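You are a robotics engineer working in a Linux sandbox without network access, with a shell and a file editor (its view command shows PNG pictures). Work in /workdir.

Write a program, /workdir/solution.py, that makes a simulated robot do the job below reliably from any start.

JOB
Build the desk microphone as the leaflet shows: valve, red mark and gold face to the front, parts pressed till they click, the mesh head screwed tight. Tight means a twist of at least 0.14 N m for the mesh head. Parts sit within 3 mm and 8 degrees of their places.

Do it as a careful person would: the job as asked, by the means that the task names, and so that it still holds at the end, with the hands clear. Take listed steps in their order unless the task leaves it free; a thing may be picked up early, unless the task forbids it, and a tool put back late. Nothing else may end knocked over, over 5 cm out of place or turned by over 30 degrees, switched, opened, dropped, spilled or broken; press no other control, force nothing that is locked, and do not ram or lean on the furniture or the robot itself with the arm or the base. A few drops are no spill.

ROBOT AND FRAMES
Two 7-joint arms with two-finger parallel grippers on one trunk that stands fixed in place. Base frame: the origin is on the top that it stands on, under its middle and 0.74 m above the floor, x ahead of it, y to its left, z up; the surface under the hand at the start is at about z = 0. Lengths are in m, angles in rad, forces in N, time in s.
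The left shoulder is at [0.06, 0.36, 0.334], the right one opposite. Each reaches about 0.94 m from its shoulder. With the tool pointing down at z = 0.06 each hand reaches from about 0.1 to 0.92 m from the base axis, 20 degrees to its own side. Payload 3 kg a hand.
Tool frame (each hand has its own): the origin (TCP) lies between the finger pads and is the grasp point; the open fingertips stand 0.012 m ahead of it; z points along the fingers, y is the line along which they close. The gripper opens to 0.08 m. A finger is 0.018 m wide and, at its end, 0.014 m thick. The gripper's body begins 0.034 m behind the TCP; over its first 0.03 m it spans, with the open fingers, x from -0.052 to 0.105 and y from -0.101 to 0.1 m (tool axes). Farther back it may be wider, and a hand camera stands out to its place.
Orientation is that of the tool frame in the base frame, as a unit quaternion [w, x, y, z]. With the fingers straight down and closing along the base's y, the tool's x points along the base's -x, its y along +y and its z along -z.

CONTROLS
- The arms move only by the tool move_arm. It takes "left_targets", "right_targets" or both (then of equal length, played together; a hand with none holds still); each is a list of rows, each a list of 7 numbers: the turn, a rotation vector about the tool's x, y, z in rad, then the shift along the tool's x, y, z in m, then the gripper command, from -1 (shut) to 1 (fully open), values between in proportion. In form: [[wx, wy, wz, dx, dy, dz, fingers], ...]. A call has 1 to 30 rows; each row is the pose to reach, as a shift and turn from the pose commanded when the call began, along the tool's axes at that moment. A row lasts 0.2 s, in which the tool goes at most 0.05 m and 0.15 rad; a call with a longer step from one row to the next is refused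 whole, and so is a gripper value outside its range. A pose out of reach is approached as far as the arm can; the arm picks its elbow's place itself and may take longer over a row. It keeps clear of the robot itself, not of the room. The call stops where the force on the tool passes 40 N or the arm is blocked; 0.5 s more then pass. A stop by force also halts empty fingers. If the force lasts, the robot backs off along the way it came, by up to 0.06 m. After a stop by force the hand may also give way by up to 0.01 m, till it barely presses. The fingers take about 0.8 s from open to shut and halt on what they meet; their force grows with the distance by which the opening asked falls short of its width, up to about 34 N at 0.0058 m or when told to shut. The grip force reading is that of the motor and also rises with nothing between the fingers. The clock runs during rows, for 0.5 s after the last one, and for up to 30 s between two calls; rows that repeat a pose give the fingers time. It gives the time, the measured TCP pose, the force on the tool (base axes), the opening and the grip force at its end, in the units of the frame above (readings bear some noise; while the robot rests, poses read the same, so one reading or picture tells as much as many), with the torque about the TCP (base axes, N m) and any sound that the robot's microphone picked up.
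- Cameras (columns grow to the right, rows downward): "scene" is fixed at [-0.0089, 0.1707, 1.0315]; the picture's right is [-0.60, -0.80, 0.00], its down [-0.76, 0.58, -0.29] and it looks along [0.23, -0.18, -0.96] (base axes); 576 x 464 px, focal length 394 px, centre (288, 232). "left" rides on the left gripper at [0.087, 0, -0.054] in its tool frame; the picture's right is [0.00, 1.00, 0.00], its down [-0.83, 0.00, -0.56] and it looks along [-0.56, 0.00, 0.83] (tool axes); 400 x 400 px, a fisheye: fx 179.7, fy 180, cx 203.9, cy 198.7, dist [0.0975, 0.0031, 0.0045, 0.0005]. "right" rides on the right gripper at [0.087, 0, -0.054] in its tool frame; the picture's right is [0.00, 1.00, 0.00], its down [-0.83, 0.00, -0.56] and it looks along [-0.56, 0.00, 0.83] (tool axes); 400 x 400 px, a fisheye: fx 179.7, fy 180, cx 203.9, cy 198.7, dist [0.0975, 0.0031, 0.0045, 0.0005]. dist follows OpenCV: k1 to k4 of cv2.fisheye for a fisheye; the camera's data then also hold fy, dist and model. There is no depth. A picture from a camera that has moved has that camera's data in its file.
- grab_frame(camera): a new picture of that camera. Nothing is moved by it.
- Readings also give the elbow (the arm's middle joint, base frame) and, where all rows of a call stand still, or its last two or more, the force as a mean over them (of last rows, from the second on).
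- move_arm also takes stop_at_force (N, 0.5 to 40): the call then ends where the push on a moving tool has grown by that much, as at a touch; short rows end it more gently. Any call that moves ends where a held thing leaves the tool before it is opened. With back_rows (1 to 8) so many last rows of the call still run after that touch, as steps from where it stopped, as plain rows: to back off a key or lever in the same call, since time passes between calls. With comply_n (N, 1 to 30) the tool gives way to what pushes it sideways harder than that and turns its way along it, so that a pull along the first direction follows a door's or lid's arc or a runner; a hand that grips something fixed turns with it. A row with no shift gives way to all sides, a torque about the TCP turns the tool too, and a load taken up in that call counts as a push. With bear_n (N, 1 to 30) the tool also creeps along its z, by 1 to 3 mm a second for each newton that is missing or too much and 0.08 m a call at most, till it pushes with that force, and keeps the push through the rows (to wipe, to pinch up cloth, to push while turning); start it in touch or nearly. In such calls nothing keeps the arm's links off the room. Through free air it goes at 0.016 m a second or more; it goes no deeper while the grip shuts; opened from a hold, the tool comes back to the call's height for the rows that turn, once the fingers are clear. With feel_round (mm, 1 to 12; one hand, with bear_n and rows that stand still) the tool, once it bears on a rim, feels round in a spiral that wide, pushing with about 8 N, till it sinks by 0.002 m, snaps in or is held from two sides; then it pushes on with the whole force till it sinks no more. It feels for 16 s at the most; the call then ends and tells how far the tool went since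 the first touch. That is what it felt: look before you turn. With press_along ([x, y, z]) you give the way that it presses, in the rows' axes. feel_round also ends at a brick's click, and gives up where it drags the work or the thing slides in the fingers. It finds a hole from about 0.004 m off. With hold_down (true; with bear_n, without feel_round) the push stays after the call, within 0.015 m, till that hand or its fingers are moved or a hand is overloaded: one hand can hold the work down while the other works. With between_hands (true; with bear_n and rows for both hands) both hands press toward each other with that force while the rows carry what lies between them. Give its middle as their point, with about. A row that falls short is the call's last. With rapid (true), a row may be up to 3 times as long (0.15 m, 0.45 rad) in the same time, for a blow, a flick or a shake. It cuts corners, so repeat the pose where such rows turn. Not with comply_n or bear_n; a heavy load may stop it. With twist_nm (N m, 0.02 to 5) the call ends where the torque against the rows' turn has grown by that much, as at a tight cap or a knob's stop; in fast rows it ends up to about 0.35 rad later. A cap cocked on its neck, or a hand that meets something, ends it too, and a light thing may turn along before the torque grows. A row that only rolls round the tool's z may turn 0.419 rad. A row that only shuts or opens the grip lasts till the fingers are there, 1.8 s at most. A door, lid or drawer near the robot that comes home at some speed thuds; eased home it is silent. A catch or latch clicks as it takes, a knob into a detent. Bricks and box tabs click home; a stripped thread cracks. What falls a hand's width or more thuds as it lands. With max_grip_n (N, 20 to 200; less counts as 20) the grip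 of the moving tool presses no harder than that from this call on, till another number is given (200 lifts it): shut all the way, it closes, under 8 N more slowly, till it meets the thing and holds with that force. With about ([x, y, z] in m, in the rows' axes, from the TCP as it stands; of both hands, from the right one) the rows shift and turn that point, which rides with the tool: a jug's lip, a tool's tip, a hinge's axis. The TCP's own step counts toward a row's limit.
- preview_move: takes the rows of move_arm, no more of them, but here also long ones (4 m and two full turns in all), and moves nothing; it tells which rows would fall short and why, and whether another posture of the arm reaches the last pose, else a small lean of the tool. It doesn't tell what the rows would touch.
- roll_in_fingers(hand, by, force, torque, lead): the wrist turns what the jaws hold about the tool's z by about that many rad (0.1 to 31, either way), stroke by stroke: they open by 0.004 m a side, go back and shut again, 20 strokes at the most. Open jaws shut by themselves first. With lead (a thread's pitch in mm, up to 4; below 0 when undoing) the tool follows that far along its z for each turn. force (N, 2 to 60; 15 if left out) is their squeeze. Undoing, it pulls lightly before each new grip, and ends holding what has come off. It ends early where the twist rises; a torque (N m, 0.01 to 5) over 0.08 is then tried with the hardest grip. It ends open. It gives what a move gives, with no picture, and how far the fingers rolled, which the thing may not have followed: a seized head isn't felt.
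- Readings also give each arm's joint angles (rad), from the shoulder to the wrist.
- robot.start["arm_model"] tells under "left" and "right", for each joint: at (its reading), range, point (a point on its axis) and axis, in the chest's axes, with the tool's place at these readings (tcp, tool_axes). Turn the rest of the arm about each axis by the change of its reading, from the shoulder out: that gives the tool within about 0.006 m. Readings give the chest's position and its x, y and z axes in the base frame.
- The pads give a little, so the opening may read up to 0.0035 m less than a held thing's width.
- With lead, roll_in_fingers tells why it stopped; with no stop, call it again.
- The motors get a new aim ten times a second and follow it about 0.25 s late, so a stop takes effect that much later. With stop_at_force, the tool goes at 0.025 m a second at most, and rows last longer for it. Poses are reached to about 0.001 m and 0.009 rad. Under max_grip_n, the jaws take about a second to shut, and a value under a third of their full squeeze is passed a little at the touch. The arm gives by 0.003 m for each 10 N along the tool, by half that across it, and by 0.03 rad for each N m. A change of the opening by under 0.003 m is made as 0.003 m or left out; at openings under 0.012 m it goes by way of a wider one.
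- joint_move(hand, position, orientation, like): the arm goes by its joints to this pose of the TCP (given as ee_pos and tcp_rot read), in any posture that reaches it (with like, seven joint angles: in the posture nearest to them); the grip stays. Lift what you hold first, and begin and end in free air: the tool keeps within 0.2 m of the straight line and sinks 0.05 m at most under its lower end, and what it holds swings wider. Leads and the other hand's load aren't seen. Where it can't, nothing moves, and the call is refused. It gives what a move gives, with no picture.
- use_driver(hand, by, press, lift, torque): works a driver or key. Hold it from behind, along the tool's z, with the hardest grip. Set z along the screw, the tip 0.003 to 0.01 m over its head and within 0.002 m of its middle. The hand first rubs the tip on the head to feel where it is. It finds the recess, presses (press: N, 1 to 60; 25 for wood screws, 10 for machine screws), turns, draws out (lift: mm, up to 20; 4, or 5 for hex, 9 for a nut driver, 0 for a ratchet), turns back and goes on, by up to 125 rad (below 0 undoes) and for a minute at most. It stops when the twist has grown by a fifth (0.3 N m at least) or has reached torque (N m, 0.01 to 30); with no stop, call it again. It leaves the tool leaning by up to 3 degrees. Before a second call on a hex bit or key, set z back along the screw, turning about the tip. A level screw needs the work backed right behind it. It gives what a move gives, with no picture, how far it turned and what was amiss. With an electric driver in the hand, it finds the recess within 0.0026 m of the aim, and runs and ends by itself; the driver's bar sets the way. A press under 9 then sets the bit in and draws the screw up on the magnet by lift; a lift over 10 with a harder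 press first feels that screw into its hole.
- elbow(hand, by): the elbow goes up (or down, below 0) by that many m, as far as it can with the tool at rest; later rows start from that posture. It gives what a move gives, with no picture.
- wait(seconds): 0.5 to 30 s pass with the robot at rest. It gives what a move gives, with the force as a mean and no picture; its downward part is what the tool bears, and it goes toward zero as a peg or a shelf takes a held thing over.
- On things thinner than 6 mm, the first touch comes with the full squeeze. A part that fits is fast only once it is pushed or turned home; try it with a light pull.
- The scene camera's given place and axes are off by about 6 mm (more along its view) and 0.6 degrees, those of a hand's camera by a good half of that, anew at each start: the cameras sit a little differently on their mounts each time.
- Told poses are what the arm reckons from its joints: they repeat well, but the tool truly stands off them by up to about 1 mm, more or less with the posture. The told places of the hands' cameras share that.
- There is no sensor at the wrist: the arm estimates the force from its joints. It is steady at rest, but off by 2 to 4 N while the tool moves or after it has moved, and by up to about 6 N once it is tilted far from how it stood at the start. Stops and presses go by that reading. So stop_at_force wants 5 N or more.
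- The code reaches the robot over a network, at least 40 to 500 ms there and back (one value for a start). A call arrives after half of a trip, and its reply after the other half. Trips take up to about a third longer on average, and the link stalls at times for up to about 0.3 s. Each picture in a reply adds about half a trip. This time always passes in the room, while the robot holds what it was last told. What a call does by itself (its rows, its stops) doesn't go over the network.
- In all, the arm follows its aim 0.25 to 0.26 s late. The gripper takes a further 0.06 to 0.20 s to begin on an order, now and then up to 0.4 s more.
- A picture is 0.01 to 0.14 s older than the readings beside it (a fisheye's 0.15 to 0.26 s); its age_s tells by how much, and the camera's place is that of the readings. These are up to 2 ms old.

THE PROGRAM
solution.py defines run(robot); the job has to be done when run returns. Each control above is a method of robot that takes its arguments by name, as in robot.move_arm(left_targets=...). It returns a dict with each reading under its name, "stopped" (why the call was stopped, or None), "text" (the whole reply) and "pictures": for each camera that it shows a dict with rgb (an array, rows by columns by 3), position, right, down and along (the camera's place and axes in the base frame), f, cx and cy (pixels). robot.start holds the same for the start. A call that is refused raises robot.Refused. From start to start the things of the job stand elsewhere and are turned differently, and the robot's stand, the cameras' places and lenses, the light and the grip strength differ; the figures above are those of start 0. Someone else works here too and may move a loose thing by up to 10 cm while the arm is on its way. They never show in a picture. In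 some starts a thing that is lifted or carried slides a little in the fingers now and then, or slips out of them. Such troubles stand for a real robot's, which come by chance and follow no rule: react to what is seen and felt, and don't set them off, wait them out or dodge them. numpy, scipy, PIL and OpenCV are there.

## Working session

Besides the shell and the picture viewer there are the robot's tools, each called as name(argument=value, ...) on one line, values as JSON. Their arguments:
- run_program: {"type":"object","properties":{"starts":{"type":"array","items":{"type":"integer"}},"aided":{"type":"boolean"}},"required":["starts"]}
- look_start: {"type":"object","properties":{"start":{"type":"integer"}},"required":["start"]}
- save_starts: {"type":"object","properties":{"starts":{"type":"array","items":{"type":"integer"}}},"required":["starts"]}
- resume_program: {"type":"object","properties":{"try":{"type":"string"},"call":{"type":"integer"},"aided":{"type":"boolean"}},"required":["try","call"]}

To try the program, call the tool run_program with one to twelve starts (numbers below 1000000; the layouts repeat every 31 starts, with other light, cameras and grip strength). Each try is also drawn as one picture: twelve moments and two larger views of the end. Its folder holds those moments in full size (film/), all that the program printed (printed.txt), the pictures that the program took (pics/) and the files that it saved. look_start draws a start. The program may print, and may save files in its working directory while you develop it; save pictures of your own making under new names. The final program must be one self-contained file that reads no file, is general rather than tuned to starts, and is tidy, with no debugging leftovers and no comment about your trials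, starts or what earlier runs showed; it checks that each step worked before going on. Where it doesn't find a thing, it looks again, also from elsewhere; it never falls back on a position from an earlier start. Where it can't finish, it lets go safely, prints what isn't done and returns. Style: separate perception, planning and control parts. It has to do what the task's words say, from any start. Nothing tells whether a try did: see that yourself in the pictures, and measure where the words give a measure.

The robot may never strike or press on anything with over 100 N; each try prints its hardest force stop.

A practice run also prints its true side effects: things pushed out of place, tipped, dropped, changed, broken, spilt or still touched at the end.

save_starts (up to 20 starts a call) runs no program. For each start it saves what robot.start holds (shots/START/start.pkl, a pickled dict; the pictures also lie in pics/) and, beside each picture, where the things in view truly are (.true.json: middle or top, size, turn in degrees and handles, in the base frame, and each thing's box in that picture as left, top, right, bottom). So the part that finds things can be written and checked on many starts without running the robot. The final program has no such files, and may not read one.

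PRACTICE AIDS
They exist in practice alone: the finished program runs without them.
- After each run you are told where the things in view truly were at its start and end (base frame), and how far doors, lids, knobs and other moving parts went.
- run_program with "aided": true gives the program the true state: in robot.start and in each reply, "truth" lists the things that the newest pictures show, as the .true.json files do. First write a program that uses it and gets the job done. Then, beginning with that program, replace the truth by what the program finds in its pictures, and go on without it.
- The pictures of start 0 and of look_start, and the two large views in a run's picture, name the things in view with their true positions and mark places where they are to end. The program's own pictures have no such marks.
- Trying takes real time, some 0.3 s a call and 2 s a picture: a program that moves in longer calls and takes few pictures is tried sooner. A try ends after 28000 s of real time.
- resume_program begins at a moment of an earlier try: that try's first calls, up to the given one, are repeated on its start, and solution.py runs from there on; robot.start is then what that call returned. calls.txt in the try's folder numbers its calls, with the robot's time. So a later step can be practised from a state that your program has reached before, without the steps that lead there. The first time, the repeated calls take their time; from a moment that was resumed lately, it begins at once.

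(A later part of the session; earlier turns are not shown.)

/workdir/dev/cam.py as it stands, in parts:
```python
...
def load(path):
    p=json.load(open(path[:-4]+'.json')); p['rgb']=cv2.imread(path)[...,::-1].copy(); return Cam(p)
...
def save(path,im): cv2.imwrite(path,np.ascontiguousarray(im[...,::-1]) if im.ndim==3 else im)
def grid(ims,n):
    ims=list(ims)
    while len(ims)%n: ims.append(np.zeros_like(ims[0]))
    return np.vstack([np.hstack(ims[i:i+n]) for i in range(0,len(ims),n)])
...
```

```bash
cd /workdir; cat src/4_planning.py src/5_control.py
```

```text
# ======================================================================================
# Planning
# ======================================================================================

# The right arm as (offset, rise, twist) for each joint; the left arm is its mirror image.
LINKS = ((0, 0.333, 0), (0, 0, -90), (0, 0.316, 90), (0.0825, 0, 90),
         (-0.0825, 0.384, -90), (0, 0, 90), (0.088, 0, 90))
JOINT_SIGNS = np.array([1, 1, 1, -1, 1, -1, 1])
JOINT_ZEROS = np.array([0, 0, 0, 0, 0, math.pi, math.pi / 4])
JOINT_RANGES = np.array([(-2.862, 2.862), (-1.728, 1.728), (-2.862, 2.862), (0.105, 3.037),
                         (-2.862, 2.862), (-0.576, 3.124), (-3.648, 2.077)])
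JOINT_RESERVE = 0.1
ARM_BASE = pose((0.06, -0.36, 0.001))
FLANGE_TO_TOOL = pose((0, 0, 0.207), (0, 0, 0.75 * math.pi))
MIRROR = np.diag([1.0, -1.0, 1.0, 1.0])
TOOL = 8  # index of the tool among an arm's frames

# Balls (x, y, z, radius) that fill each link, in its frame.
LINK_BALLS = (
    ((0, 0, 50, 72), (-80, 0, 40, 70), (0, 0, 100, 62)),
    ((0, -70, 0, 60), (0, -30, 0, 60), (0, -20, -60, 60), (0, 0, -120, 58), (0, 0, -170, 56)),
    ((0, 0, 30, 60), (0, 0, 70, 60), (0, -60, 20, 60), (0, -120, 0, 58), (0, -170, 0, 56)),
    ((0, 0, -60, 55), (0, 0, -100, 57), (40, 20, -30, 55), (82, 60, 0, 52), (82, 20, 0, 55)),
    ((0, 0, 20, 55), (0, 0, 60, 52), (-40, 30, 20, 55), (-82, 95, 0, 57), (-82, 60, 0, 55)),
    ((0, 40, 0, 50), (0, 80, 0, 50), (0, 0, -220, 57), (0, 40, -180, 45), (0, 70, -140, 35),
     (0, 85, -100, 33), (0, 90, -60, 35)),
    ((0, 0, 10, 50), (45, 0, 0, 45), (88, 35, 0, 47), (88, -10, 0, 47)),
    ((0, 0, 75, 46), (30, 30, 80, 25), (50, 50, 85, 20)),
)
GRIPPER_BALLS = (
    [(x, y, -46, 12) for x in (-9, 9) for y in range(-90, 91, 18)]
    + [(0, y, -76, 25) for y in (-77, -55, 55, 77)] + [(0, y, -80, 30) for y in (-26, 0, 26)]
    + [(-41, y, z, 12) for y in (-11, 11) for z in (-50, -68)]
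    + [(88, 0, -58, 20), (62, 0, -72, 8), (44, 0, -79, 8)]
)
MAST = Body([Round(0, 0, 0, 85, 45), Round(-15, 0, 0, 1100, 22, frame=pose(turn=(0, -0.1, 0)))])
MAST_BRACKET = Body([Block(-15, 0, 87, 105, 170, 54)])

REST_POSTURE = np.array([0.6, -0.35, -0.6, 1.55, 0.0, 1.7, 0.0])  # high above the bench
EASY_POSTURE = np.array([0.9, 0.0, 0.0, 2.3, 0.0, 0.8, 0.0])
POSTURE_WEIGHTS = np.array([0.5, 0.5, 0.7, 0.1, 0.7, 0.2, 0.15])
AMPLE = 0.02  # more slack than this is no better


def other_hand(hand):
    return HANDS[1 - HANDS.index(hand)]


def link_pose(index, angle):
    offset, rise, twist = LINKS[index]
    ct, st = math.cos(math.radians(twist)), math.sin(math.radians(twist))
    c, s, one = np.cos(angle), np.sin(angle), np.ones_like(angle)
    rows = ((c, -s, 0 * one, offset * one), (s * ct, c * ct, -st * one, -rise * st * one),
            (s * st, c * st, ct * one, rise * ct * one), (0 * one, 0 * one, 0 * one, one))
    return np.stack([np.stack(row, -1) for row in rows], -2)


def arm_frames(hand, joints):
    """Poses of the base, the seven links and the tool, for one posture or many."""
    angles = np.asarray(joints) * JOINT_SIGNS + JOINT_ZEROS
    frames = [np.broadcast_to(ARM_BASE, angles.shape[:-1] + (4, 4))]
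    for index in range(7):
        frames.append(frames[-1] @ link_pose(index, angles[..., index]))
    frames = np.stack(frames + [frames[-1] @ FLANGE_TO_TOOL], -3)
    if hand == "left":
        frames = MIRROR @ frames
        frames[..., TOOL, :, :] = frames[..., TOOL, :, :] @ MIRROR
    return frames


def postures(hand, tool, step=0.12):
    """Postures that reach a tool pose, on four branches for each angle of the last joint.

    The order is the same for every pose; rows that are out of reach hold NaN.
    """
    tool = MIRROR @ tool @ MIRROR if hand == "left" else tool
    low, high = JOINT_RANGES[:, 0] + JOINT_RESERVE, JOINT_RANGES[:, 1] - JOINT_RESERVE
    q7 = np.arange(low[6] + 0.01, high[6], step) + JOINT_ZEROS[6]
    wrist = tool @ inverse(FLANGE_TO_TOOL) @ inverse(link_pose(6, q7))
    shoulder = ARM_BASE[:3, 3] + UP * LINKS[0][1]
    span = np.einsum("nji,nj->ni", wrist[:, :3, :3], shoulder - wrist[:, :3, 3])
    bend, upper, fore = LINKS[3][0], LINKS[2][1], LINKS[4][1]
    first, second = math.hypot(upper, bend), math.hypot(fore, bend)
    found = []
    with np.errstate(invalid="ignore"):
        q4 = (-math.atan2(bend, upper) - math.atan2(bend, fore)
              - np.arccos((length(span) ** 2 - first ** 2 - second ** 2) / (2 * first * second)))
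        across = bend - bend * np.cos(q4) - upper * np.sin(q4)
        along = bend * np.sin(q4) - upper * np.cos(q4) - fore
        roll = np.arcsin(span[:, 2] / across)
        for q5 in (roll, math.pi - roll):
            q6 = np.arctan2(along, across * np.cos(q5)) - np.arctan2(span[:, 1], span[:, 0])
            lower = link_pose(3, q4) @ link_pose(4, q5) @ link_pose(5, q6)
            turn = wrist[:, :3, :3] @ lower[:, :3, :3].transpose(0, 2, 1)
            for sign in (1, -1):
                q1 = np.arctan2(sign * turn[:, 1, 2], sign * turn[:, 0, 2])
                q3 = np.arctan2(sign * turn[:, 2, 1], -sign * turn[:, 2, 0])
                found.append(np.stack([q1, sign * np.arccos(turn[:, 2, 2]), q3, q4, q5, q6, q7], 1))
    middle = JOINT_RANGES.mean(1)
    joints = middle + wrapped((np.vstack(found) - JOINT_ZEROS) * JOINT_SIGNS - middle)
    joints[~((joints > low) & (joints < high)).all(1)] = np.nan
    return joints


def tool_balls(gap):
    """Balls (in metres) that fill the gripper, opened by gap."""
    side = gap / 2 / MM
    fingers = [(x, sign * (side + out), z, radius) for sign in (1, -1) for x, out, z, radius in
               ((-2, 7, 5, 7), (2, 7, 5, 7), (0, 8, -7, 9), (0, 14, -20, 11), (0, 14, -31, 12))]
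    return np.array(GRIPPER_BALLS + fingers) * MM


def filling_balls(body):
    """Balls that fill a body's solids roughly, in the axes that its pose is given in."""
    balls = []
    for solid in body.solids:
        half = solid.half if isinstance(solid, Block) else np.array([solid.radius, solid.radius, solid.half])
        radius = max(min(half), 3 * MM)
        steps = [np.linspace(-1, 1, math.ceil(max(h - radius, 0) / radius * 1.5) + 1) * max(h - radius, 0)
                 for h in half]
        centres = np.stack(np.meshgrid(*steps), -1).reshape(-1, 3)
        centres = centres[solid.distance(carried(solid.pose, centres)) < -0.8 * min(min(half), radius)]
        balls.append(np.column_stack([carried(body.pose @ solid.pose, centres), np.full(len(centres), radius)]))
    return np.vstack(balls)


ARM_BALLS = np.array([ball for balls in LINK_BALLS for ball in balls]) * MM
BALL_LINKS = np.array([link for link, balls in enumerate(LINK_BALLS) for _ in balls])


def arm_centres(frames):
    local = np.column_stack([ARM_BALLS[:, :3], np.ones(len(ARM_BALLS))])
    return np.einsum("...kij,kj->...ki", frames[..., BALL_LINKS, :3, :], local)


def gap_between(centres, radii, other_centres, other_radii):
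    """The least distance between two sets of balls, for each posture."""
    other_centres = np.broadcast_to(other_centres, centres.shape[:-2] + other_centres.shape[-2:])
    square = ((centres ** 2).sum(-1)[..., None] + (other_centres ** 2).sum(-1)[..., None, :]
              - 2 * centres @ np.swapaxes(other_centres, -1, -2))
    return (np.sqrt(np.maximum(square, 0)) - radii[:, None] - other_radii).min((-1, -2))


class Space:
    """What one arm has to keep clear of. Slack is the distance left beyond the safety margins."""

    def __init__(self, hand, obstacles, other_joints, gap, load=None):
        self.hand, self.obstacles = hand, obstacles
        self.tool = tool_balls(gap)
        self.load = np.zeros((0, 4)) if load is None else filling_balls(load)
        frames = arm_frames(other_hand(hand), other_joints)
        other_tool = tool_balls(0.08)[::3]
        self.other_centres = np.vstack([arm_centres(frames), carried(frames[TOOL], other_tool[:, :3])])
        self.other_radii = np.concatenate([ARM_BALLS[:, 3], other_tool[:, 3] + 0.01])

    def distance(self, centres, radii):
        return np.min([(body.distance(centres) - radii).min(-1) for body in self.obstacles], 0)

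    def tool_slack(self, tools):
        """Slack of the gripper and its load alone, for tool poses."""
        balls = np.vstack([self.tool, self.load])
        centres = np.einsum("nij,kj->nki", tools[:, :3, :3], balls[:, :3]) + tools[:, None, :3, 3]
        radii, body = balls[:, 3], slice(0, len(GRIPPER_BALLS))
        return np.min([self.distance(centres, radii) - 0.003,
                       (centres[:, body, 2] - radii[body]).min(-1) - 0.004,
                       (MAST.distance(centres) - radii).min(-1) - 0.004,
                       (MAST_BRACKET.distance(centres) - radii).min(-1) + 0.001], 0)

    def arm_slack(self, joints):
        """Slack of the links against the room, and of the whole arm against the robot."""
        frames = arm_frames(self.hand, joints)
        centres, radii = arm_centres(frames), ARM_BALLS[:, 3]
        tools, balls = frames[:, TOOL], np.vstack([self.tool, self.load])
        gripper = np.einsum("nij,kj->nki", tools[:, :3, :3], balls[:, :3]) + tools[:, None, :3, 3]
        moving, outer, inner, fore = BALL_LINKS >= 3, BALL_LINKS >= 5, BALL_LINKS <= 2, BALL_LINKS == 5
        return np.min([
            self.distance(centres[:, moving], radii[moving]) - 0.015,
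            (centres[:, moving, 2] - radii[moving]).min(-1) - 0.02,
            (MAST.distance(centres[:, moving]) - radii[moving]).min(-1) - 0.008,
            (MAST_BRACKET.distance(centres[:, moving]) - radii[moving]).min(-1) - 0.004,
            gap_between(centres[:, moving], radii[moving], self.other_centres, self.other_radii) - 0.012,
            gap_between(gripper, balls[:, 3], self.other_centres, self.other_radii) - 0.012,
            gap_between(centres[:, outer], radii[outer], centres[:, inner], radii[inner]) - 0.012,
            gap_between(gripper, balls[:, 3], centres[:, inner], radii[inner]) - 0.012,
            gap_between(gripper, balls[:, 3], centres[:, fore], radii[fore]) - 0.002], 0)

    def slack(self, joints):
        joints = np.atleast_2d(joints)
        tools = arm_frames(self.hand, joints)[:, TOOL]
        slack = np.minimum(self.arm_slack(joints), self.tool_slack(tools))
        balls = np.vstack([self.tool, self.load])
        lowest = (tools[:, 2, :3] @ balls[:, :3].T + tools[:, 2, 3:] - balls[:, 3]).min(-1)
        return np.minimum(slack, lowest - 0.01)

    def stroke(self, tools, near=None):
        """The best posture to begin a straight move through tool poses: (cost, slack, posture)."""
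        joints = np.stack([postures(self.hand, tool) for tool in tools])
        smooth = np.abs(np.diff(joints, axis=0)).max((0, 2), initial=0) < 0.5
        joints = joints[:, smooth & ~np.isnan(joints).any((0, 2))]
        if not joints.shape[1]:
            return math.inf, -math.inf, None
        slack = self.arm_slack(joints.reshape(-1, 7)).reshape(joints.shape[:2]).min(0)
        reserve = np.minimum(joints - JOINT_RANGES[:, 0], JOINT_RANGES[:, 1] - joints).min((0, 2))
        cost = (slack_cost(slack) + 0.25 * np.abs(joints[0] - EASY_POSTURE) @ POSTURE_WEIGHTS
                + 2 * np.maximum(0.35 - reserve, 0))
        if near is not None:
            cost += 0.1 * np.abs(joints[0] - near).sum(1)
        best = cost.argmin()
        return cost[best], slack[best], joints[0, best]

    def passable(self, start, goal, least):
        count = max(2, math.ceil(np.abs(goal - start).max() / 0.03))
        line = start + np.linspace(0, 1, count + 1)[:, None] * (goal - start)
        from_ends = np.minimum(np.abs(line - start).max(1), np.abs(line - goal).max(1))
        return bool((self.slack(line) >= least + np.minimum(0.04 * from_ends, 0.008)).all())

    def route(self, start, goal):
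        """Postures that lead from start to goal by straight joint moves, or None."""
        least = min(0.0, *self.slack([start, goal])) - 0.001
        if self.passable(start, goal, least):
            return [goal]
        random = np.random.default_rng(0)
        trees = [[(start, None)], [(goal, None)]]
        low, high = JOINT_RANGES[:, 0] + JOINT_RESERVE, JOINT_RANGES[:, 1] - JOINT_RESERVE
        for attempt in range(400):
            grown, facing = trees[attempt % 2], trees[1 - attempt % 2]
            if attempt < 16:
                aim = self.lifted(grown[0][0], 0.04 * (1 + attempt // 2))
            else:
                aim = grown[random.integers(len(grown))][0] + random.normal(0, random.uniform(0.1, 0.6), 7)
            if aim is None or self.slack(aim := np.clip(aim, low, high))[0] < 0.005:
                continue
            parent = min(grown, key=lambda node: length(node[0] - aim))
            if not self.passable(parent[0], aim, least):
                continue
            grown.append((aim, parent))
            for partner in sorted(facing, key=lambda node: length(node[0] - aim))[:2]:
                if self.passable(aim, partner[0], least):
                    ends = (grown[-1], partner) if attempt % 2 == 0 else (partner, grown[-1])
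                    return self.shortened(lineage(ends[0])[::-1] + lineage(ends[1]), least)[1:]
        return None

    def lifted(self, joints, height):
        """The nearest posture that has the tool so much higher."""
        options = postures(self.hand, raised(arm_frames(self.hand, joints)[TOOL], height), 0.04)
        options = options[~np.isnan(options).any(1)]
        return options[length(options - joints).argmin()] if len(options) else None

    def shortened(self, path, least):
        short = [0]
        while short[-1] < len(path) - 1:
            here = short[-1]
            short.append(next((k for k in range(len(path) - 1, here + 1, -1)
                               if self.passable(path[here], path[k], least)), here + 1))
        return [path[k] for k in short]


def lineage(node):
    return [node[0]] + (lineage(node[1]) if node[1] else [])


def slack_cost(slack):
    shortfall = np.maximum(AMPLE - slack, 0) / AMPLE
    return 2 * shortfall ** 2 + np.where(slack < 0, 10 * shortfall, 0)


def direct_legs(hand, start, goal):
    """Splits a straight joint move into legs on which the tool stays near its own straight line."""
    share = np.linspace(0, 1, 13)[:, None]
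    track = arm_frames(hand, start + share * (goal - start))[:, TOOL, :3, 3]
    bow = length(track - track[0] - share * (track[-1] - track[0])).max()
    sag = min(track[0, 2], track[-1, 2]) - track[:, 2].min()
    if bow < 0.12 and sag < 0.03:
        return [goal]
    middle = (start + goal) / 2
    return direct_legs(hand, start, middle) + direct_legs(hand, middle, goal)


def tool_pose(position, yaw, pitch=0.0):
    """Fingers down, the camera trailing the heading yaw; pitch swings the fingers toward that heading."""
    return pose(position, (0, 0, yaw)) @ pose(turn=(0, math.pi - pitch, 0))
# ======================================================================================
# Control
# ======================================================================================

class Trouble(Exception):
    """A step went wrong in a way that calls for a fresh look and another try."""


class Rig:
    """The robot and its latest readings."""

    def __init__(self, robot):
        self.robot, self.readings = robot, robot.start
        self.arms = {hand: Arm(self, hand) for hand in HANDS}

    def call(self, control, **arguments):
        self.readings = getattr(self.robot, control)(**arguments)
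        return self.readings

    def picture(self, camera):
        return self.robot.grab_frame(camera=camera)["pictures"][camera]


class Arm:
    """One arm. aim is the tool pose last commanded, which the robot holds to within its friction."""

    def __init__(self, rig, hand):
        self.rig, self.hand = rig, hand
        self.aim, self.opening = self.tool, self.gap

    def reading(self, name):
        return self.rig.readings[f"{self.hand}_{name}"]

    @property
    def tool(self):
        w, x, y, z = self.reading("tcp_rot")
        return pose(self.reading("ee_pos"), Rotation.from_quat([x, y, z, w]).as_rotvec())

    @property
    def joints(self):
        return np.array(self.reading("joint angles"))

    @property
    def gap(self):
        return self.reading("finger_gap")

    @property
    def force(self):
        return np.array(self.reading("wrist_force"))

    def row(self, tool):
        change = inverse(self.aim) @ tool
        fingers = min(1.0, max(-1.0, self.opening / 0.04 - 1))
        return [*map(float, turn_of(change)), *map(float, change[:3, 3]), fingers]

    def play(self, tools, **options):
        """Runs one call through tool poses. Returns why it stopped, or None."""
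        reply = self.rig.call("move_arm", **{f"{self.hand}_targets": [self.row(t) for t in tools]}, **options)
        self.aim = self.tool if reply["stopped"] else tools[-1]
        return reply["stopped"]

    def move(self, goal, speed=0.15, dwell=0, **options):
        """Moves the tool straight to a pose. Returns why it stopped, or None."""
        start = self.aim
        shift, turn = goal[:3, 3] - start[:3, 3], turn_of(goal @ inverse(start))
        count = max(1, math.ceil(length(shift) / (0.2 * speed)), math.ceil(length(turn) / 0.12))
        tools = [nudged(start, np.concatenate([shift, turn]) * k / count) for k in range(1, count + 1)]
        tools += [goal] * dwell
        for first in range(0, len(tools), 30):
            if stopped := self.play(tools[first:first + 30], **options):
                return stopped
        return None

    def fingers(self, opening, **options):
        self.opening = opening
        return self.play([self.aim], **options)

    def swing(self, joints):
        """Moves by the joints to a posture. Returns why it stopped, or None."""
        tool = arm_frames(self.hand, joints)[TOOL]
        x, y, z, w = Rotation.from_matrix(tool[:3, :3]).as_quat().tolist()
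        reply = self.rig.call("joint_move", hand=self.hand, position=tool[:3, 3].tolist(),
                              orientation=[w, x, y, z], like=np.asarray(joints).tolist())
        self.aim = self.tool if reply["stopped"] else tool
        return reply["stopped"]

    def follow(self, path):
        for goal in path:
            for leg in direct_legs(self.hand, self.joints, goal):
                if stopped := self.swing(leg):
                    return stopped
        return None
```

```bash
cd /workdir; cat dev/cam.py dev/fit0.py dev/t3.py
```

```text
import numpy as np, cv2, json, pickle
class Cam:
    def __init__(s,p):
        s.rgb=p.get('rgb'); s.pos=np.array(p['position'],float)
        s.R=np.array([p['right'],p['down'],p['along']],float)
        u,_,vt=np.linalg.svd(s.R); s.R=u@vt
        s.f=p['f']; s.fy=p.get('fy',p['f']); s.cx=p['cx']; s.cy=p['cy']
        s.dist=np.array(p['dist']) if p.get('model')=='fisheye' else None
    def proj(s,P):
        P=np.asarray(P,float); q=(P-s.pos)@s.R.T
        if s.dist is None:
            return np.stack([s.cx+s.f*q[...,0]/q[...,2], s.cy+s.fy*q[...,1]/q[...,2]],-1)
        r=np.hypot(q[...,0],q[...,1])+1e-12; t=np.arctan2(r,q[...,2]); k=s.dist; t2=t*t
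        td=t*(1+t2*(k[0]+t2*(k[1]+t2*(k[2]+t2*k[3]))))
        return np.stack([s.cx+s.f*td*q[...,0]/r, s.cy+s.fy*td*q[...,1]/r],-1)
    def ray(s,uv):
        uv=np.asarray(uv,float); x=(uv[...,0]-s.cx)/s.f; y=(uv[...,1]-s.cy)/s.fy
        if s.dist is None: d=np.stack([x,y,np.ones_like(x)],-1)
        else:
            td=np.hypot(x,y)+1e-12; t=td.copy(); k=s.dist
            for _ in range(12):
                t2=t*t; f=t*(1+t2*(k[0]+t2*(k[1]+t2*(k[2]+t2*k[3]))))-td
                t=t-f/(1+t2*(3*k[0]+t2*(5*k[1]+t2*(7*k[2]+t2*9*k[3]))))
            d=np.stack([np.sin(t)*x/td,np.sin(t)*y/td,np.cos(t)],-1)
        d=d@s.R; return d/np.linalg.norm(d,axis=-1,keepdims=True)
    def onz(s,uv,z):
        d=s.ray(uv); t=(z-s.pos[2])/d[...,2]; return s.pos+d*t[...,None]
    def warp(s,o,ex,ey,w,h,interp=cv2.INTER_CUBIC):
        j,i=np.meshgrid(np.arange(w)-(w-1)/2,np.arange(h)-(h-1)/2)
        P=np.array(o)+j[...,None]*np.array(ex)+i[...,None]*np.array(ey)
        uv=s.proj(P).astype(np.float32)
        return cv2.remap(s.rgb,uv[...,0],uv[...,1],interp)
    def look(s,target,half,n=400,up=(0,0,1)):
        d=np.array(target)-s.pos; d/=np.linalg.norm(d)
        r=np.cross(d,up); r/=np.linalg.norm(r); dn=np.cross(d,r)
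        return s.warp(target,r*2*half/n,dn*2*half/n,n,n)
def load(path):
    p=json.load(open(path[:-4]+'.json')); p['rgb']=cv2.imread(path)[...,::-1].copy(); return Cam(p)
def tri(cams,uvs):
    A=np.zeros((3,3)); b=np.zeros(3)
    for c,uv in zip(cams,uvs):
        d=c.ray(uv); M=np.eye(3)-np.outer(d,d); A+=M; b+=M@c.pos
    return np.linalg.solve(A,b)
def save(path,im): cv2.imwrite(path,np.ascontiguousarray(im[...,::-1]) if im.ndim==3 else im)
def grid(ims,n):
    ims=list(ims)
    while len(ims)%n: ims.append(np.zeros_like(ims[0]))
    return np.vstack([np.hstack(ims[i:i+n]) for i in range(0,len(ims),n)])
def zoom(c,u0,v0,u1,v1,k,flip=False,g=0.7,tick=10):
    im=np.clip((c.rgb[v0:v1,u0:u1]/255.)**g*270,0,255).astype(np.uint8)
    im=cv2.resize(im,None,fx=k,fy=k,interpolation=cv2.INTER_CUBIC)
    for u in range(-(-u0//tick)*tick,u1,tick):
        x=int((u-u0+0.5)*k); cv2.line(im,(x,0),(x,8),(255,255,0),1); cv2.putText(im,str(u),(x-12,20),0,0.38,(255,255,0),1)
    for v in range(-(-v0//tick)*tick,v1,tick):
        y=int((v-v0+0.5)*k); cv2.line(im,(0,y),(8,y),(255,255,0),1); cv2.putText(im,str(v),(10,y+4),0,0.38,(255,255,0),1)
    return im
def lookdraw(c,target,half,n,polys,up=(0,0,1),g=0.7,col=(255,0,0)):
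    "perspective view toward target with 3D polylines drawn"
    target=np.array(target,float); d=target-c.pos; L=np.linalg.norm(d); d/=L
    r=np.cross(d,up); r/=np.linalg.norm(r); dn=np.cross(d,r); s=2*half/n
    im=np.clip((c.warp(target,r*s,dn*s,n,n)/255.)**g*270,0,255).astype(np.uint8)
    for P in polys:
        q=np.asarray(P,float)-c.pos; q=q*(L/(q@d))[:,None]
        uv=np.stack([q@r,q@dn],1)/s+(n-1)/2
        if len(uv)==1: cv2.circle(im,tuple((uv[0]*16).astype(int)),16,col,-1,cv2.LINE_AA,4)
        else: cv2.polylines(im,[(uv*16).astype(np.int32)],False,col,1,cv2.LINE_AA,4)
    return im
def circ(c,r,n=60):
    t=np.linspace(0,2*np.pi,n); return np.array(c)+r*np.stack([np.cos(t),np.sin(t),0*t],1)
def boxl(lo,hi):
    (a,b,c),(d,e,f)=lo,hi
    return [np.array([(a,b,z),(d,b,z),(d,e,z),(a,e,z),(a,b,z)]) for z in(c,f)]+[np.array([(x,y,c),(x,y,f)]) for x in(a,d) for y in(b,e)]
import numpy as np, cv2, copy
from cam import *
from scipy.spatial.transform import Rotation as Rot
from scipy.ndimage import map_coordinates
MM=1e-3
def unit(v): return v/(np.linalg.norm(v,axis=-1,keepdims=True)+1e-12)
def pose(p=(0,0,0),w=(0,0,0)): T=np.eye(4); T[:3,:3]=Rot.from_rotvec(w).as_matrix(); T[:3,3]=p; return T
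def app(T,P): return P@T[:3,:3].T+T[:3,3]
class Round:
    def __init__(s,x,y,z0,z1,r,hole=0,use='tbsh',n=28,T=None):
        s.T=pose((x*MM,y*MM,0)) if T is None else T; s.z0,s.z1,s.r,s.hole,s.use,s.n=z0*MM,z1*MM,r*MM,hole*MM,use,n
    def dist(s,P):
        P=(P-s.T[:3,3])@s.T[:3,:3]; rr=np.hypot(P[...,0],P[...,1]); a=rr-s.r
        if s.hole: a=np.maximum(a,s.hole-rr)
        return np.maximum(a,np.maximum(s.z0-P[...,2],P[...,2]-s.z1))
    def edges(s,eye):
        eye=(eye-s.T[:3,3])@s.T[:3,:3]; t=np.arange(s.n)*2*np.pi/s.n; d=np.stack([np.cos(t),np.sin(t),0*t],1); tg=np.stack([-np.sin(t),np.cos(t),0*t],1)
        P=[np.zeros((0,3))];D=[np.zeros((0,3))]
        for k,z,r in(('t',s.z1,s.r),('b',s.z0,s.r),('h',s.z1,s.hole),('l',s.z0,s.hole)):
            if k in s.use and r: P.append(d*r+[0,0,z]); D.append(tg)
        if 's' in s.use:
            a=np.arctan2(eye[1],eye[0]); b=np.arccos(min(1,s.r/np.hypot(*eye[:2]))); z=s.z0+(s.z1-s.z0)*np.linspace(.15,.85,max(2,s.n//5))
            for t in(a+b,a-b): P.append(np.stack([s.r*np.cos(t)+0*z,s.r*np.sin(t)+0*z,z],1)); D.append(np.tile([0,0,1.],(len(z),1)))
        return app(s.T,np.vstack(P)),np.vstack(D)@s.T[:3,:3].T
class Block:
    def __init__(s,x,y,z0,z1,hx,hy,rnd=0,use='tbs',n=6,yaw=0):
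        s.T=pose((x*MM,y*MM,(z0+z1)/2*MM),(0,0,yaw)); s.h=np.array([hx,hy,(z1-z0)/2])*MM; s.rnd=rnd*MM; s.use=use; s.n=n
    def dist(s,P):
        d=np.abs((P-s.T[:3,3])@s.T[:3,:3])-s.h+s.rnd
        return np.linalg.norm(np.maximum(d,0),axis=-1)+np.minimum(d.max(-1),0)-s.rnd
    def edges(s,eye):
        eye=(eye-s.T[:3,3])@s.T[:3,:3]; P=[np.zeros((0,3))];D=[np.zeros((0,3))]; h=s.h-s.rnd
        for ax in range(3):
            a,b=[i for i in range(3) if i!=ax]
            for sa in(1,-1):
                for sb in(1,-1):
                    kind='s' if ax==2 else 't' if sb>0 else 'b'
                    if kind not in s.use: continue
                    n=s.n if ax<2 else max(2,s.n//4) if s.n>8 else s.n
                    p=np.zeros((n,3)); p[:,ax]=(np.arange(n)+1)/(n+1)*2*h[ax]-h[ax]; p[:,a]=sa*h[a]; p[:,b]=sb*h[b]; t=np.eye(3)[ax]
                    if s.rnd:
                        nn=unit(np.cross(t,eye-p)); nn*=np.sign(nn[:,a]*sa+nn[:,b]*sb)[:,None]; p=p+nn*s.rnd
                    P.append(p); D.append(np.tile(t,(n,1)))
        return app(s.T,np.vstack(P)),np.vstack(D)@s.T[:3,:3].T
def model_edges(solids,eye):
    E=[s.edges(eye) for s in solids]; return np.vstack([e[0] for e in E]),np.vstack([e[1] for e in E]),np.concatenate([np.full(len(e[0]),i) for i,e in enumerate(E)])
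def visible(solids,P,eye):
    t=np.r_[np.arange(1,12,1),np.arange(12,90,2)]*MM; Q=P[:,None]+unit(eye-P)[:,None]*t[:,None]
    return np.min([s.dist(Q).min(1) for s in solids],0)>-0.08*MM
def prep(c):
    c.img=cv2.GaussianBlur(np.sqrt(c.rgb.astype(np.float32)/255+0.01)*255,(0,0),0.7); return c
def measure(c,P,D,rng):
    uv=c.proj(P); t=c.proj(P+D*1e-4)-uv; fs=np.linalg.norm(t,axis=1); t=unit(t); n=np.stack([-t[:,1],t[:,0]],1)
    s=np.arange(-rng-1,rng+1.01,0.25); G=uv[:,None,None]+n[:,None,None]*s[None,:,None,None]+t[:,None,None]*np.array([-1,0,1])[None,None,:,None]
    v=np.stack([map_coordinates(c.img[...,k],[G[...,1],G[...,0]],order=3,prefilter=True,mode='nearest') for k in range(3)],-1).mean(2)
    g=np.linalg.norm(v[:,4:]-v[:,:-4],axis=-1); s=s[2:-2]
    pk=(g[:,1:-1]>=g[:,:-2])&(g[:,1:-1]>g[:,2:]); sc=np.where(pk,g[:,1:-1]*np.exp(-0.5*(s[1:-1]/rng)**2*2),0); i=sc.argmax(1)+1; r=np.arange(len(i))
    a,b,d=g[r,i-1],g[r,i],g[r,i+1]; off=s[i]+0.25*0.5*(a-d)/np.minimum(a-2*b+d,-1e-6)
    w=np.where(sc.max(1)>0,np.clip((b-3)/12,0,1),0)
    ok=(np.hypot(uv[:,0]-200,uv[:,1]-200)<215)&(uv>3).all(1)&(uv[:,0]<396)&(uv[:,1]<310)
    return uv+n*np.clip(off,-rng,rng)[:,None],n,w*ok
def corrected(c,e):
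    c=copy.copy(c); c.pos=c.pos+np.array(e[:3])*MM@c.R; c.R=Rot.from_rotvec(np.radians(e[3:6])).as_matrix().T@c.R; return c
def solve(par,sig,scene,ranges=(6,4,3,2,2,1.5,1.5),verbose=True):
    "scene(par)-> list of (cam, solids, T, occluders(world fn) )"
    keys=[k for k in sig]; x0=np.array([par[k] for k in keys],float); x=x0.copy(); S=np.array([sig[k] for k in keys],float)
    mk=lambda x:{**par,**dict(zip(keys,x))}
    def pts(x):
        out=[]
        for c,sol,T in scene(mk(x)):
            eye=app(np.linalg.inv(T),c.pos); P,D,I=model_edges(sol,eye); out.append((c,sol,T,eye,P,D,I))
        return out
    for rng in ranges:
        M=[]
        for c,sol,T,eye,P,D,I in pts(x):
            m,n,w=measure(c,app(T,P),D@T[:3,:3].T,rng); w=w*visible(sol,P,eye)
            if getattr(c,'mask',None) is not None:
                ij=np.clip(m.round().astype(int),0,399); w=w*c.mask[ij[:,1],ij[:,0]]
            M.append((m,n,w,I))
        def res(x): return np.concatenate([((c.proj(app(T,P))-m)*n).sum(1) for (c,sol,T,eye,P,D,I),(m,n,w,_) in zip(pts(x),M)])
        r=res(x); J=np.stack([(res(x+np.eye(len(x))[i]*0.01)-r)/0.01 for i in range(len(x))],1); W=np.concatenate([m[2] for m in M]); dx=0*x
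        for _ in range(8):
            w=W/(1+((r+J@dx)/(rng*0.25))**2)/0.5**2; H=J.T@(J*w[:,None])+np.diag(1/S**2)
            dx=-np.linalg.solve(H,J.T@(w*r)+(x-x0)/S**2)
        x=x+dx; r=r+J@dx
    sd=np.sqrt(np.diag(np.linalg.inv(H)))
    if verbose:
        print(' '.join(f'{k}={v:.2f}({s:.2f})' for k,v,s in zip(keys,x,sd)))
        I=np.concatenate([m[3] for m in M]); print('mad by solid',{int(i):round(float(np.median(np.abs(r[(I==i)&(W>0.3)]))),2) for i in np.unique(I[W>0.3])})
    return mk(x)
def draw(c,sol,T,target,half,n=500,up=(1,0,1)):
    eye=app(np.linalg.inv(T),c.pos); P,D,I=model_edges(sol,eye); v=visible(sol,P,eye)
    return lookdraw(c,app(T,np.array(target)*MM),half*MM,n,[p[None] for p in app(T,P[v])],up=up)
from t2 import *
import t2
par=pickle.load(open('par.pkl','rb'))
par.update(h=29,dx=38.5,dy=55.5,dr=15,bx=11,bh=39,br=10,ph=48,sx=-47.5,sh=46,ky=55,kx=-42,kh=44,tr=5.5,th=36,rnd=2.5)
sig=dict(x=2,y=2,a=2,h=5,hx=2,hy=2,rnd=1,e0=4,e1=4,e2=4,e3=.5,e4=.5,e5=.5,dx=2,dy=2,dr=2,bx=2,bh=2,br=1,pw=1,sx=2,sh=2,sw=1,ow=1,kx=2,ky=2,kr=1,tr=1)
par=solve(par,sig,scene,(4,3,3,2,2,1.5,1.5))
par=solve(par,sig,scene,(2,2,1.5,1.5))
pickle.dump(par,open('par2.pkl','wb'))
sc=scene(par); p=par
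save('m.png',grid([draw(*sc[i],t,16,290,up=(0,0,1)) for i in(1,5,9,10) for t in((p['bx'],0,40),(p['sx'],0,40),(p['dx'],p['dy'],32),(p['kx'],p['ky'],36),(p['kx'],-p['ky'],36))],5))
```

View /workdir/start0/pics/000_scene.png

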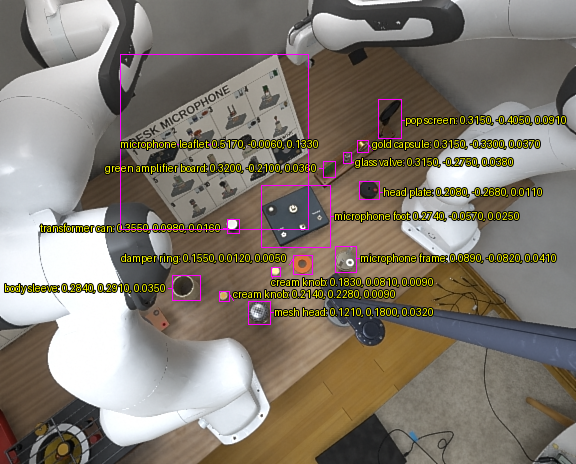

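```bash
cd /workdir; cat shots/9/pics/000_scene.true.json | head -150; cat dev/t2.py; cat solution.py; ls pics
```

```text
{"time_s": 0.0, "things": [{"name": "microphone foot", "centre": [0.248, -0.082, 0.025], "size": [0.152, 0.125, 0.05], "yaw": -92.0, "tilt": 0, "foot_top_z": [0.0, 0.05], "box": [295, 204, 376, 274]}, {"name": "damper ring", "centre": [0.221, 0.07, 0.005], "size": [0.05, 0.05, 0.01], "yaw": -89.0, "tilt": 0, "foot_top_z": [0.0, 0.01], "box": [266, 261, 288, 284]}, {"name": "green amplifier board", "centre": [0.32, -0.21, 0.036], "size": [0.04, 0.008, 0.056], "yaw": -90.0, "tilt": 3, "foot_top_z": [0.008, 0.064], "box": [366, 182, 385, 198]}, {"name": "body sleeve", "centre": [0.332, 0.309, 0.035], "size": [0.054, 0.054, 0.07], "yaw": -115.0, "tilt": 0, "foot_top_z": [0.0, 0.07], "box": [140, 244, 173, 277]}, {"name": "transformer can", "centre": [0.285, 0.079, 0.016], "size": [0.03, 0.03, 0.032], "yaw": -106.0, "tilt": 0, "foot_top_z": [0.0, 0.032], "box": [256, 239, 270, 256]}, {"name": "microphone frame", "centre": [0.128, -0.164, 0.041], "size": [0.054, 0.054, 0.082], "yaw": -103.0, "tilt": 0, "foot_top_z": [0.0, 0.082], "box": [377, 259, 406, 287]}, {"name": "glass valve", "centre": [0.315, -0.275, 0.038], "size": [0.019, 0.019, 0.046], "yaw": -90.0, "tilt": 0, "foot_top_z": [0.015, 0.061], "box": [395, 176, 406, 189]}, {"name": "head plate", "centre": [0.252, -0.234, 0.011], "size": [0.054, 0.054, 0.021], "yaw": -62.0, "tilt": 0, "foot_top_z": [0.0, 0.021], "box": [382, 205, 406, 227]}, {"name": "gold capsule", "centre": [0.315, -0.33, 0.037], "size": [0.032, 0.012, 0.049], "yaw": -90.0, "tilt": 0, "foot_top_z": [0.012, 0.061], "box": [415, 168, 430, 182]}, {"name": "mesh head", "centre": [0.144, 0.108, 0.032], "size": [0.054, 0.054, 0.063], "yaw":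 -118.0, "tilt": 0, "foot_top_z": [0.0, 0.063], "box": [259, 294, 285, 324]}, {"name": "cream knob", "centre": [0.297, 0.129, 0.009], "size": [0.022, 0.022, 0.017], "yaw": -79.0, "tilt": 0, "foot_top_z": [0.0, 0.017], "box": [236, 246, 246, 257]}, {"name": "cream knob", "centre": [0.243, 0.221, 0.009], "size": [0.022, 0.022, 0.017], "yaw": -117.0, "tilt": 0, "foot_top_z": [0.0, 0.017], "box": [204, 281, 215, 292]}, {"name": "pop screen", "centre": [0.315, -0.405, 0.091], "size": [0.07, 0.012, 0.172], "yaw": -90.0, "tilt": 0, "foot_top_z": [0.005, 0.177], "box": [445, 130, 482, 171]}, {"name": "microphone leaflet", "centre": [0.563, 0.107, 0.133], "size": [0.42, 0.193, 0.265], "yaw": -86.0, "tilt": 0, "foot_top_z": [0.0, 0.265], "box": [119, 48, 308, 219]}]}from fit0 import *
S=pickle.load(open('../runs/004_start3/shots.pkl','rb'))[:12]
C=[prep(Cam(s['pic'])) for s in S]
mask=np.ones((400,400),bool); mask[240:,:150]=0; mask[240:,255:]=0
for c in C: c.mask=mask
def foot(p):
    return [Block(0,0,0,p['h'],p['hx'],p['hy'],p['rnd'],'t',24),
      Round(p['dx'],p['dy'],p['h']-1,p['h']+0.2,p['dr'],use='t'),
      Round(p['bx'],0,p['h'],p['bh'],p['br'],use='tbs'),
      Block(p['bx'],0,p['bh'],p['ph'],p['pw'],p['pw'],use='s',n=3),
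      Block(p['sx'],0,p['h'],p['sh'],p['sw'],p['sw'],use='t',n=4),
      Block(p['sx'],0,p['sh']-1,p['sh'],p['ow'],p['ow'],use='t',n=3),
      Round(p['kx'],p['ky'],p['h']+2,p['kh'],p['kr'],use='s',n=16),Round(p['kx'],-p['ky'],p['h']+2,p['kh'],p['kr'],use='s',n=16),
      Round(p['dx'],p['dy'],p['h'],p['th'],p['tr'],use='sb',n=16)]
par=dict(h=28,hx=62.5,hy=76,rnd=2,dx=38,dy=55,dr=16,bx=10,bh=38,br=10.5,ph=47,pw=5,sx=-48,sh=45,sw=9,ow=3.5,kx=-42,ky=57,kh=42,kr=3,th=35,tr=5.5,x=307,y=-51,z=0,a=20,e0=0,e1=0,e2=0,e3=0,e4=0,e5=0)
def scene(p):
    T=pose(np.array([p['x'],p['y'],p['z']])*MM,(0,0,np.radians(p['a']))); f=foot(p); e=[p[f'e{i}'] for i in range(6)]
    return [(corrected(c,e),f,T) for c in C]
if __name__=='__main__':
    par=solve(par,dict(x=2,y=2,a=2,h=5,hx=2,hy=2,e0=4,e1=4,e2=4,e3=.5,e4=.5,e5=.5),lambda p:[(c,f[:1],T) for c,f,T in scene(p)],(12,8,6,4,3,2))
    pickle.dump(par,open('par.pkl','wb'))
    sc=scene(par); save('m.png',grid([draw(*sc[i],(0,0,30),85,580) for i in(0,1,5,9,10,11)],3))
import sys, os, pickle, re, time
sys.path.insert(0,'/workdir/dev')
import numpy as np, math
from rig import *
import plan0 as P
def run(robot):
    g=Rig(robot); h='left'
    def jm(h,q):
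        T=P.frames(q,h)[8]
        g.r=robot.joint_move(hand=h,position=[float(x) for x in T[:3,3]],orientation=R2quat(T[:3,:3]),like=[float(x) for x in q])
    jm('right',P.PARK)
    R=ori(0); p=np.array([0.28,-0.04,0.2])
    Q=P.ik(P.pose(p,R),h); jm(h,Q[np.abs(Q-g.r['left_joint angles']).sum(1).argmin()])
    cmd=p.copy()
    def rep(tag):
        x,Rm=g.pose(h); print('%-12s'%tag,'t %.1f'%g.r['time'],'meas-cmd',((x-cmd)*1000).round(1),'pos',((x-p)*1000).round(1),'rot',(Rot.from_matrix(Rm@R.T).as_rotvec()*1000).round(0),g.r[h+'_wrist_force'],g.r['left_joint angles'][:3])
    def mv(d,n=1,hold=0,**kw):
        d=np.array(d)*1e-3; cmd[:]+=d; t=R.T@d
        rows=[[0,0,0,*map(float,t*k/n),1.0] for k in range(1,n+1)]; rows+=[rows[-1]]*hold
        g.r=robot.move_arm(left_targets=rows,**kw); rep(str((d*1000).tolist())+str(kw or ''))
    rep('jm'); g.r=robot.wait(seconds=1); rep('wait')
    mv([0,0,-60],3); g.r=robot.wait(seconds=0.5); rep('wait'); g.r=robot.wait(seconds=2); rep('wait')
    for i in range(4): mv([0.3,0,0])
    for i in range(4): mv([-0.3,0,0])
    for i in range(4): mv([0,0.3,0])
    for i in range(4): mv([0,-0.3,0])
    for i in range(4): mv([0,0,-3],1,stop_at_force=6)
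    mv([0,0,-20],4,stop_at_force=6)
    mv([0,0,30],2)
    mv([0,0,-20],10,hold=2)
    mv([1,1,0],1,hold=3)
    mv([0,0,-5],5,hold=2)
    mv([0,0,-5],5,hold=2)
    mv([0,0,0],1,hold=2)
    print(g.r['text'])
```

```bash
cd /workdir; ls runs/003_start3 runs/003_start3/pics runs/004_start3 ; ls -la pics; cd dev; python -c "
from cam import *
S=pickle.load(open('../runs/004_start3/shots.pkl','rb'))
print(len(S), S[0].keys(), S[0]['pic'].keys())
print({k:v for k,v in S[0]['pic'].items() if k!='rgb'})
save('m.png',grid([s['pic']['rgb'] for s in [S[i] for i in (0,5,12,14,16,18,20,22,24,27,30,34)]],4))
"
```

```text
runs/003_start3:
calls.txt
film
film.png
pics
printed.txt
solution.py

runs/003_start3/pics:
000_left.json
000_left.png
000_right.json
000_right.png
000_scene.json
000_scene.png
005_right.json
005_right.png
007_right.json
007_right.png
010_right.json
010_right.png
012_right.json
012_right.png
015_right.json
015_right.png
017_right.json
017_right.png
019_right.json
019_right.png
022_right.json
022_right.png
024_right.json
024_right.png
026_right.json
026_right.png
029_right.json
029_right.png
031_right.json
031_right.png

runs/004_start3:
calls.txt
film
film.png
pics
printed.txt
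shots.pkl
solution.py
total 8
drwxr-xr-x 2 agent agent 4096 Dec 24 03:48 .
drwxr-xr-x 8 agent agent 4096 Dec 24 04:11 ..
37 dict_keys(['name', 'P', 'pic', 'pose', 'hand']) dict_keys(['position', 'right', 'down', 'along', 'f', 'cx', 'cy', 'fy', 'dist', 'model', 'age_s', 'rgb'])
{'position': array([ 0.3077, -0.0503,  0.1349]), 'right': array([-0.0011,  1.    ,  0.0065]), 'down': array([ 0.8265, -0.0028,  0.563 ]), 'along': array([ 0.563 ,  0.0059, -0.8264]), 'f': 179.7, 'cx': 203.9, 'cy': 198.7, 'fy': 180.0, 'dist': array([0.0975, 0.0031, 0.0045, 0.0005]), 'model': 'fisheye', 'age_s': 0.189}
```

View /workdir/dev/m.png

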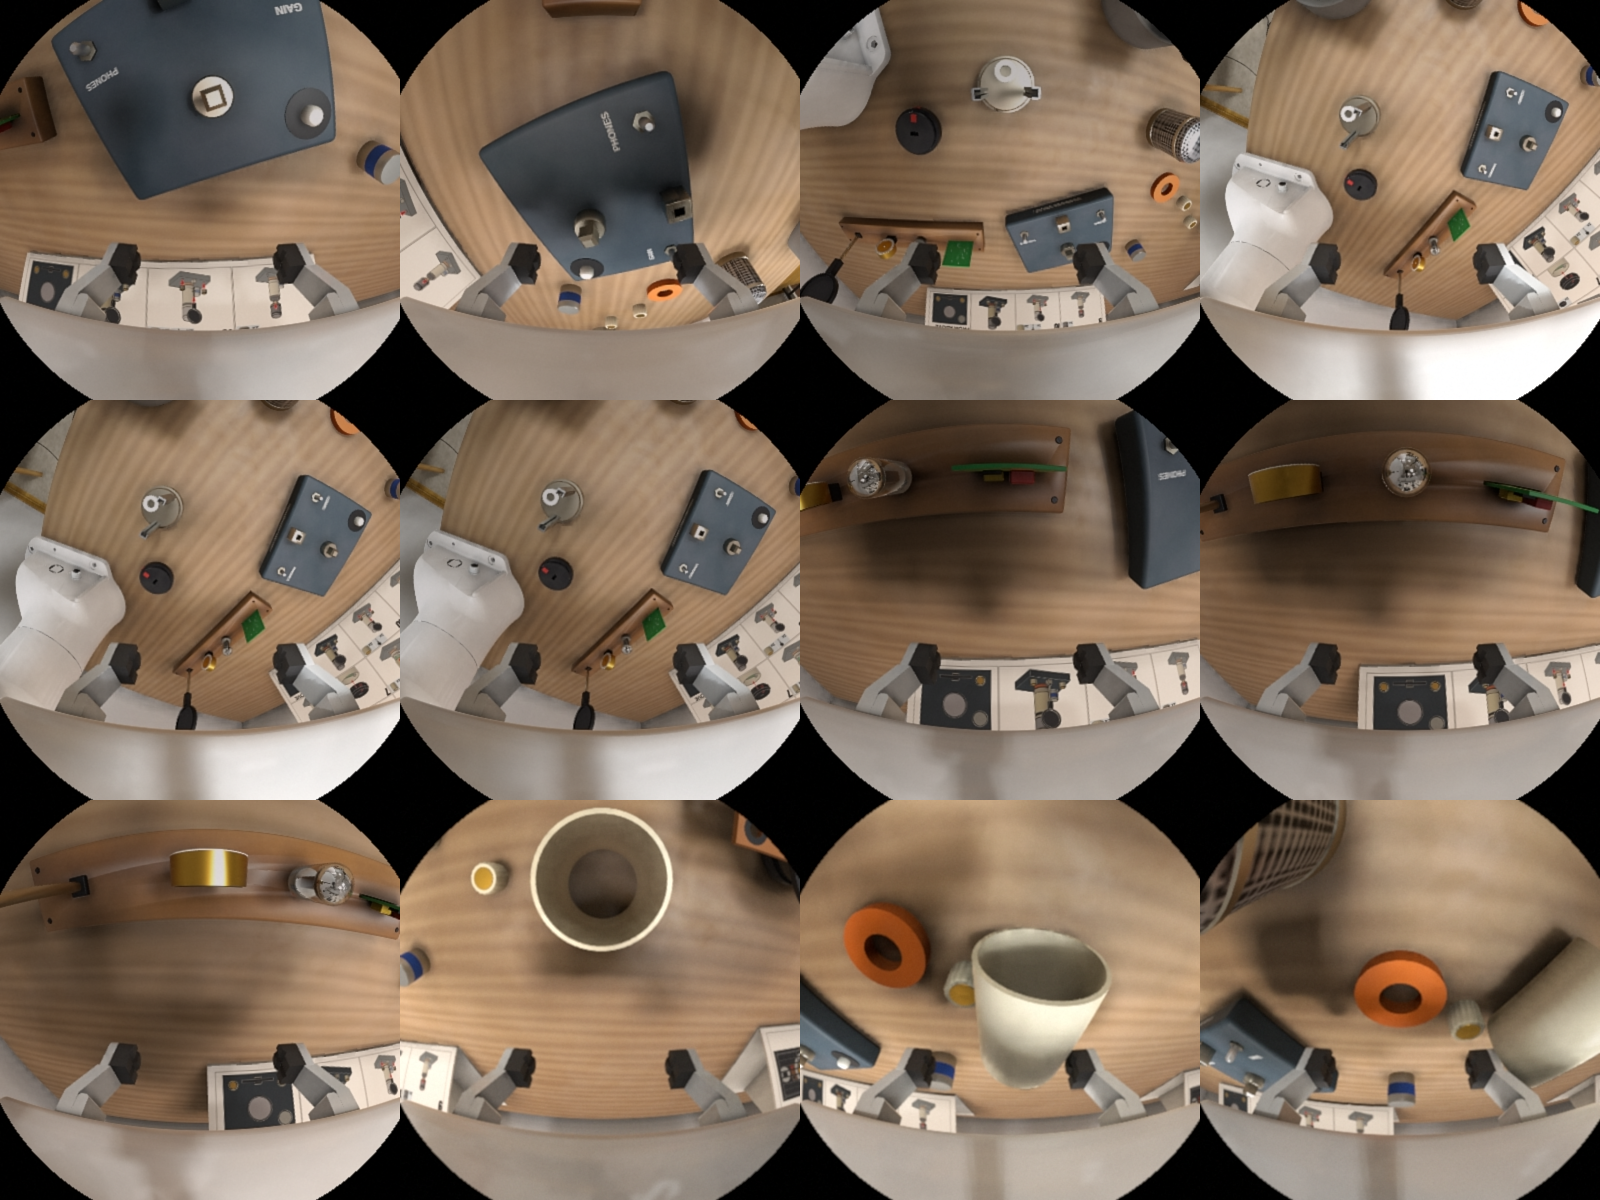

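```bash
cd /workdir/dev; python -c "
from cam import *
import glob
fs=sorted(glob.glob('../runs/003_start3/pics/0*_right.png'))
save('m.png',grid([load(f).rgb for f in fs[1:]],4))
print(fs)
"
```

```text
['../runs/003_start3/pics/000_right.png', '../runs/003_start3/pics/005_right.png', '../runs/003_start3/pics/007_right.png', '../runs/003_start3/pics/010_right.png', '../runs/003_start3/pics/012_right.png', '../runs/003_start3/pics/015_right.png', '../runs/003_start3/pics/017_right.png', '../runs/003_start3/pics/019_right.png', '../runs/003_start3/pics/022_right.png', '../runs/003_start3/pics/024_right.png', '../runs/003_start3/pics/026_right.png', '../runs/003_start3/pics/029_right.png', '../runs/003_start3/pics/031_right.png']
```

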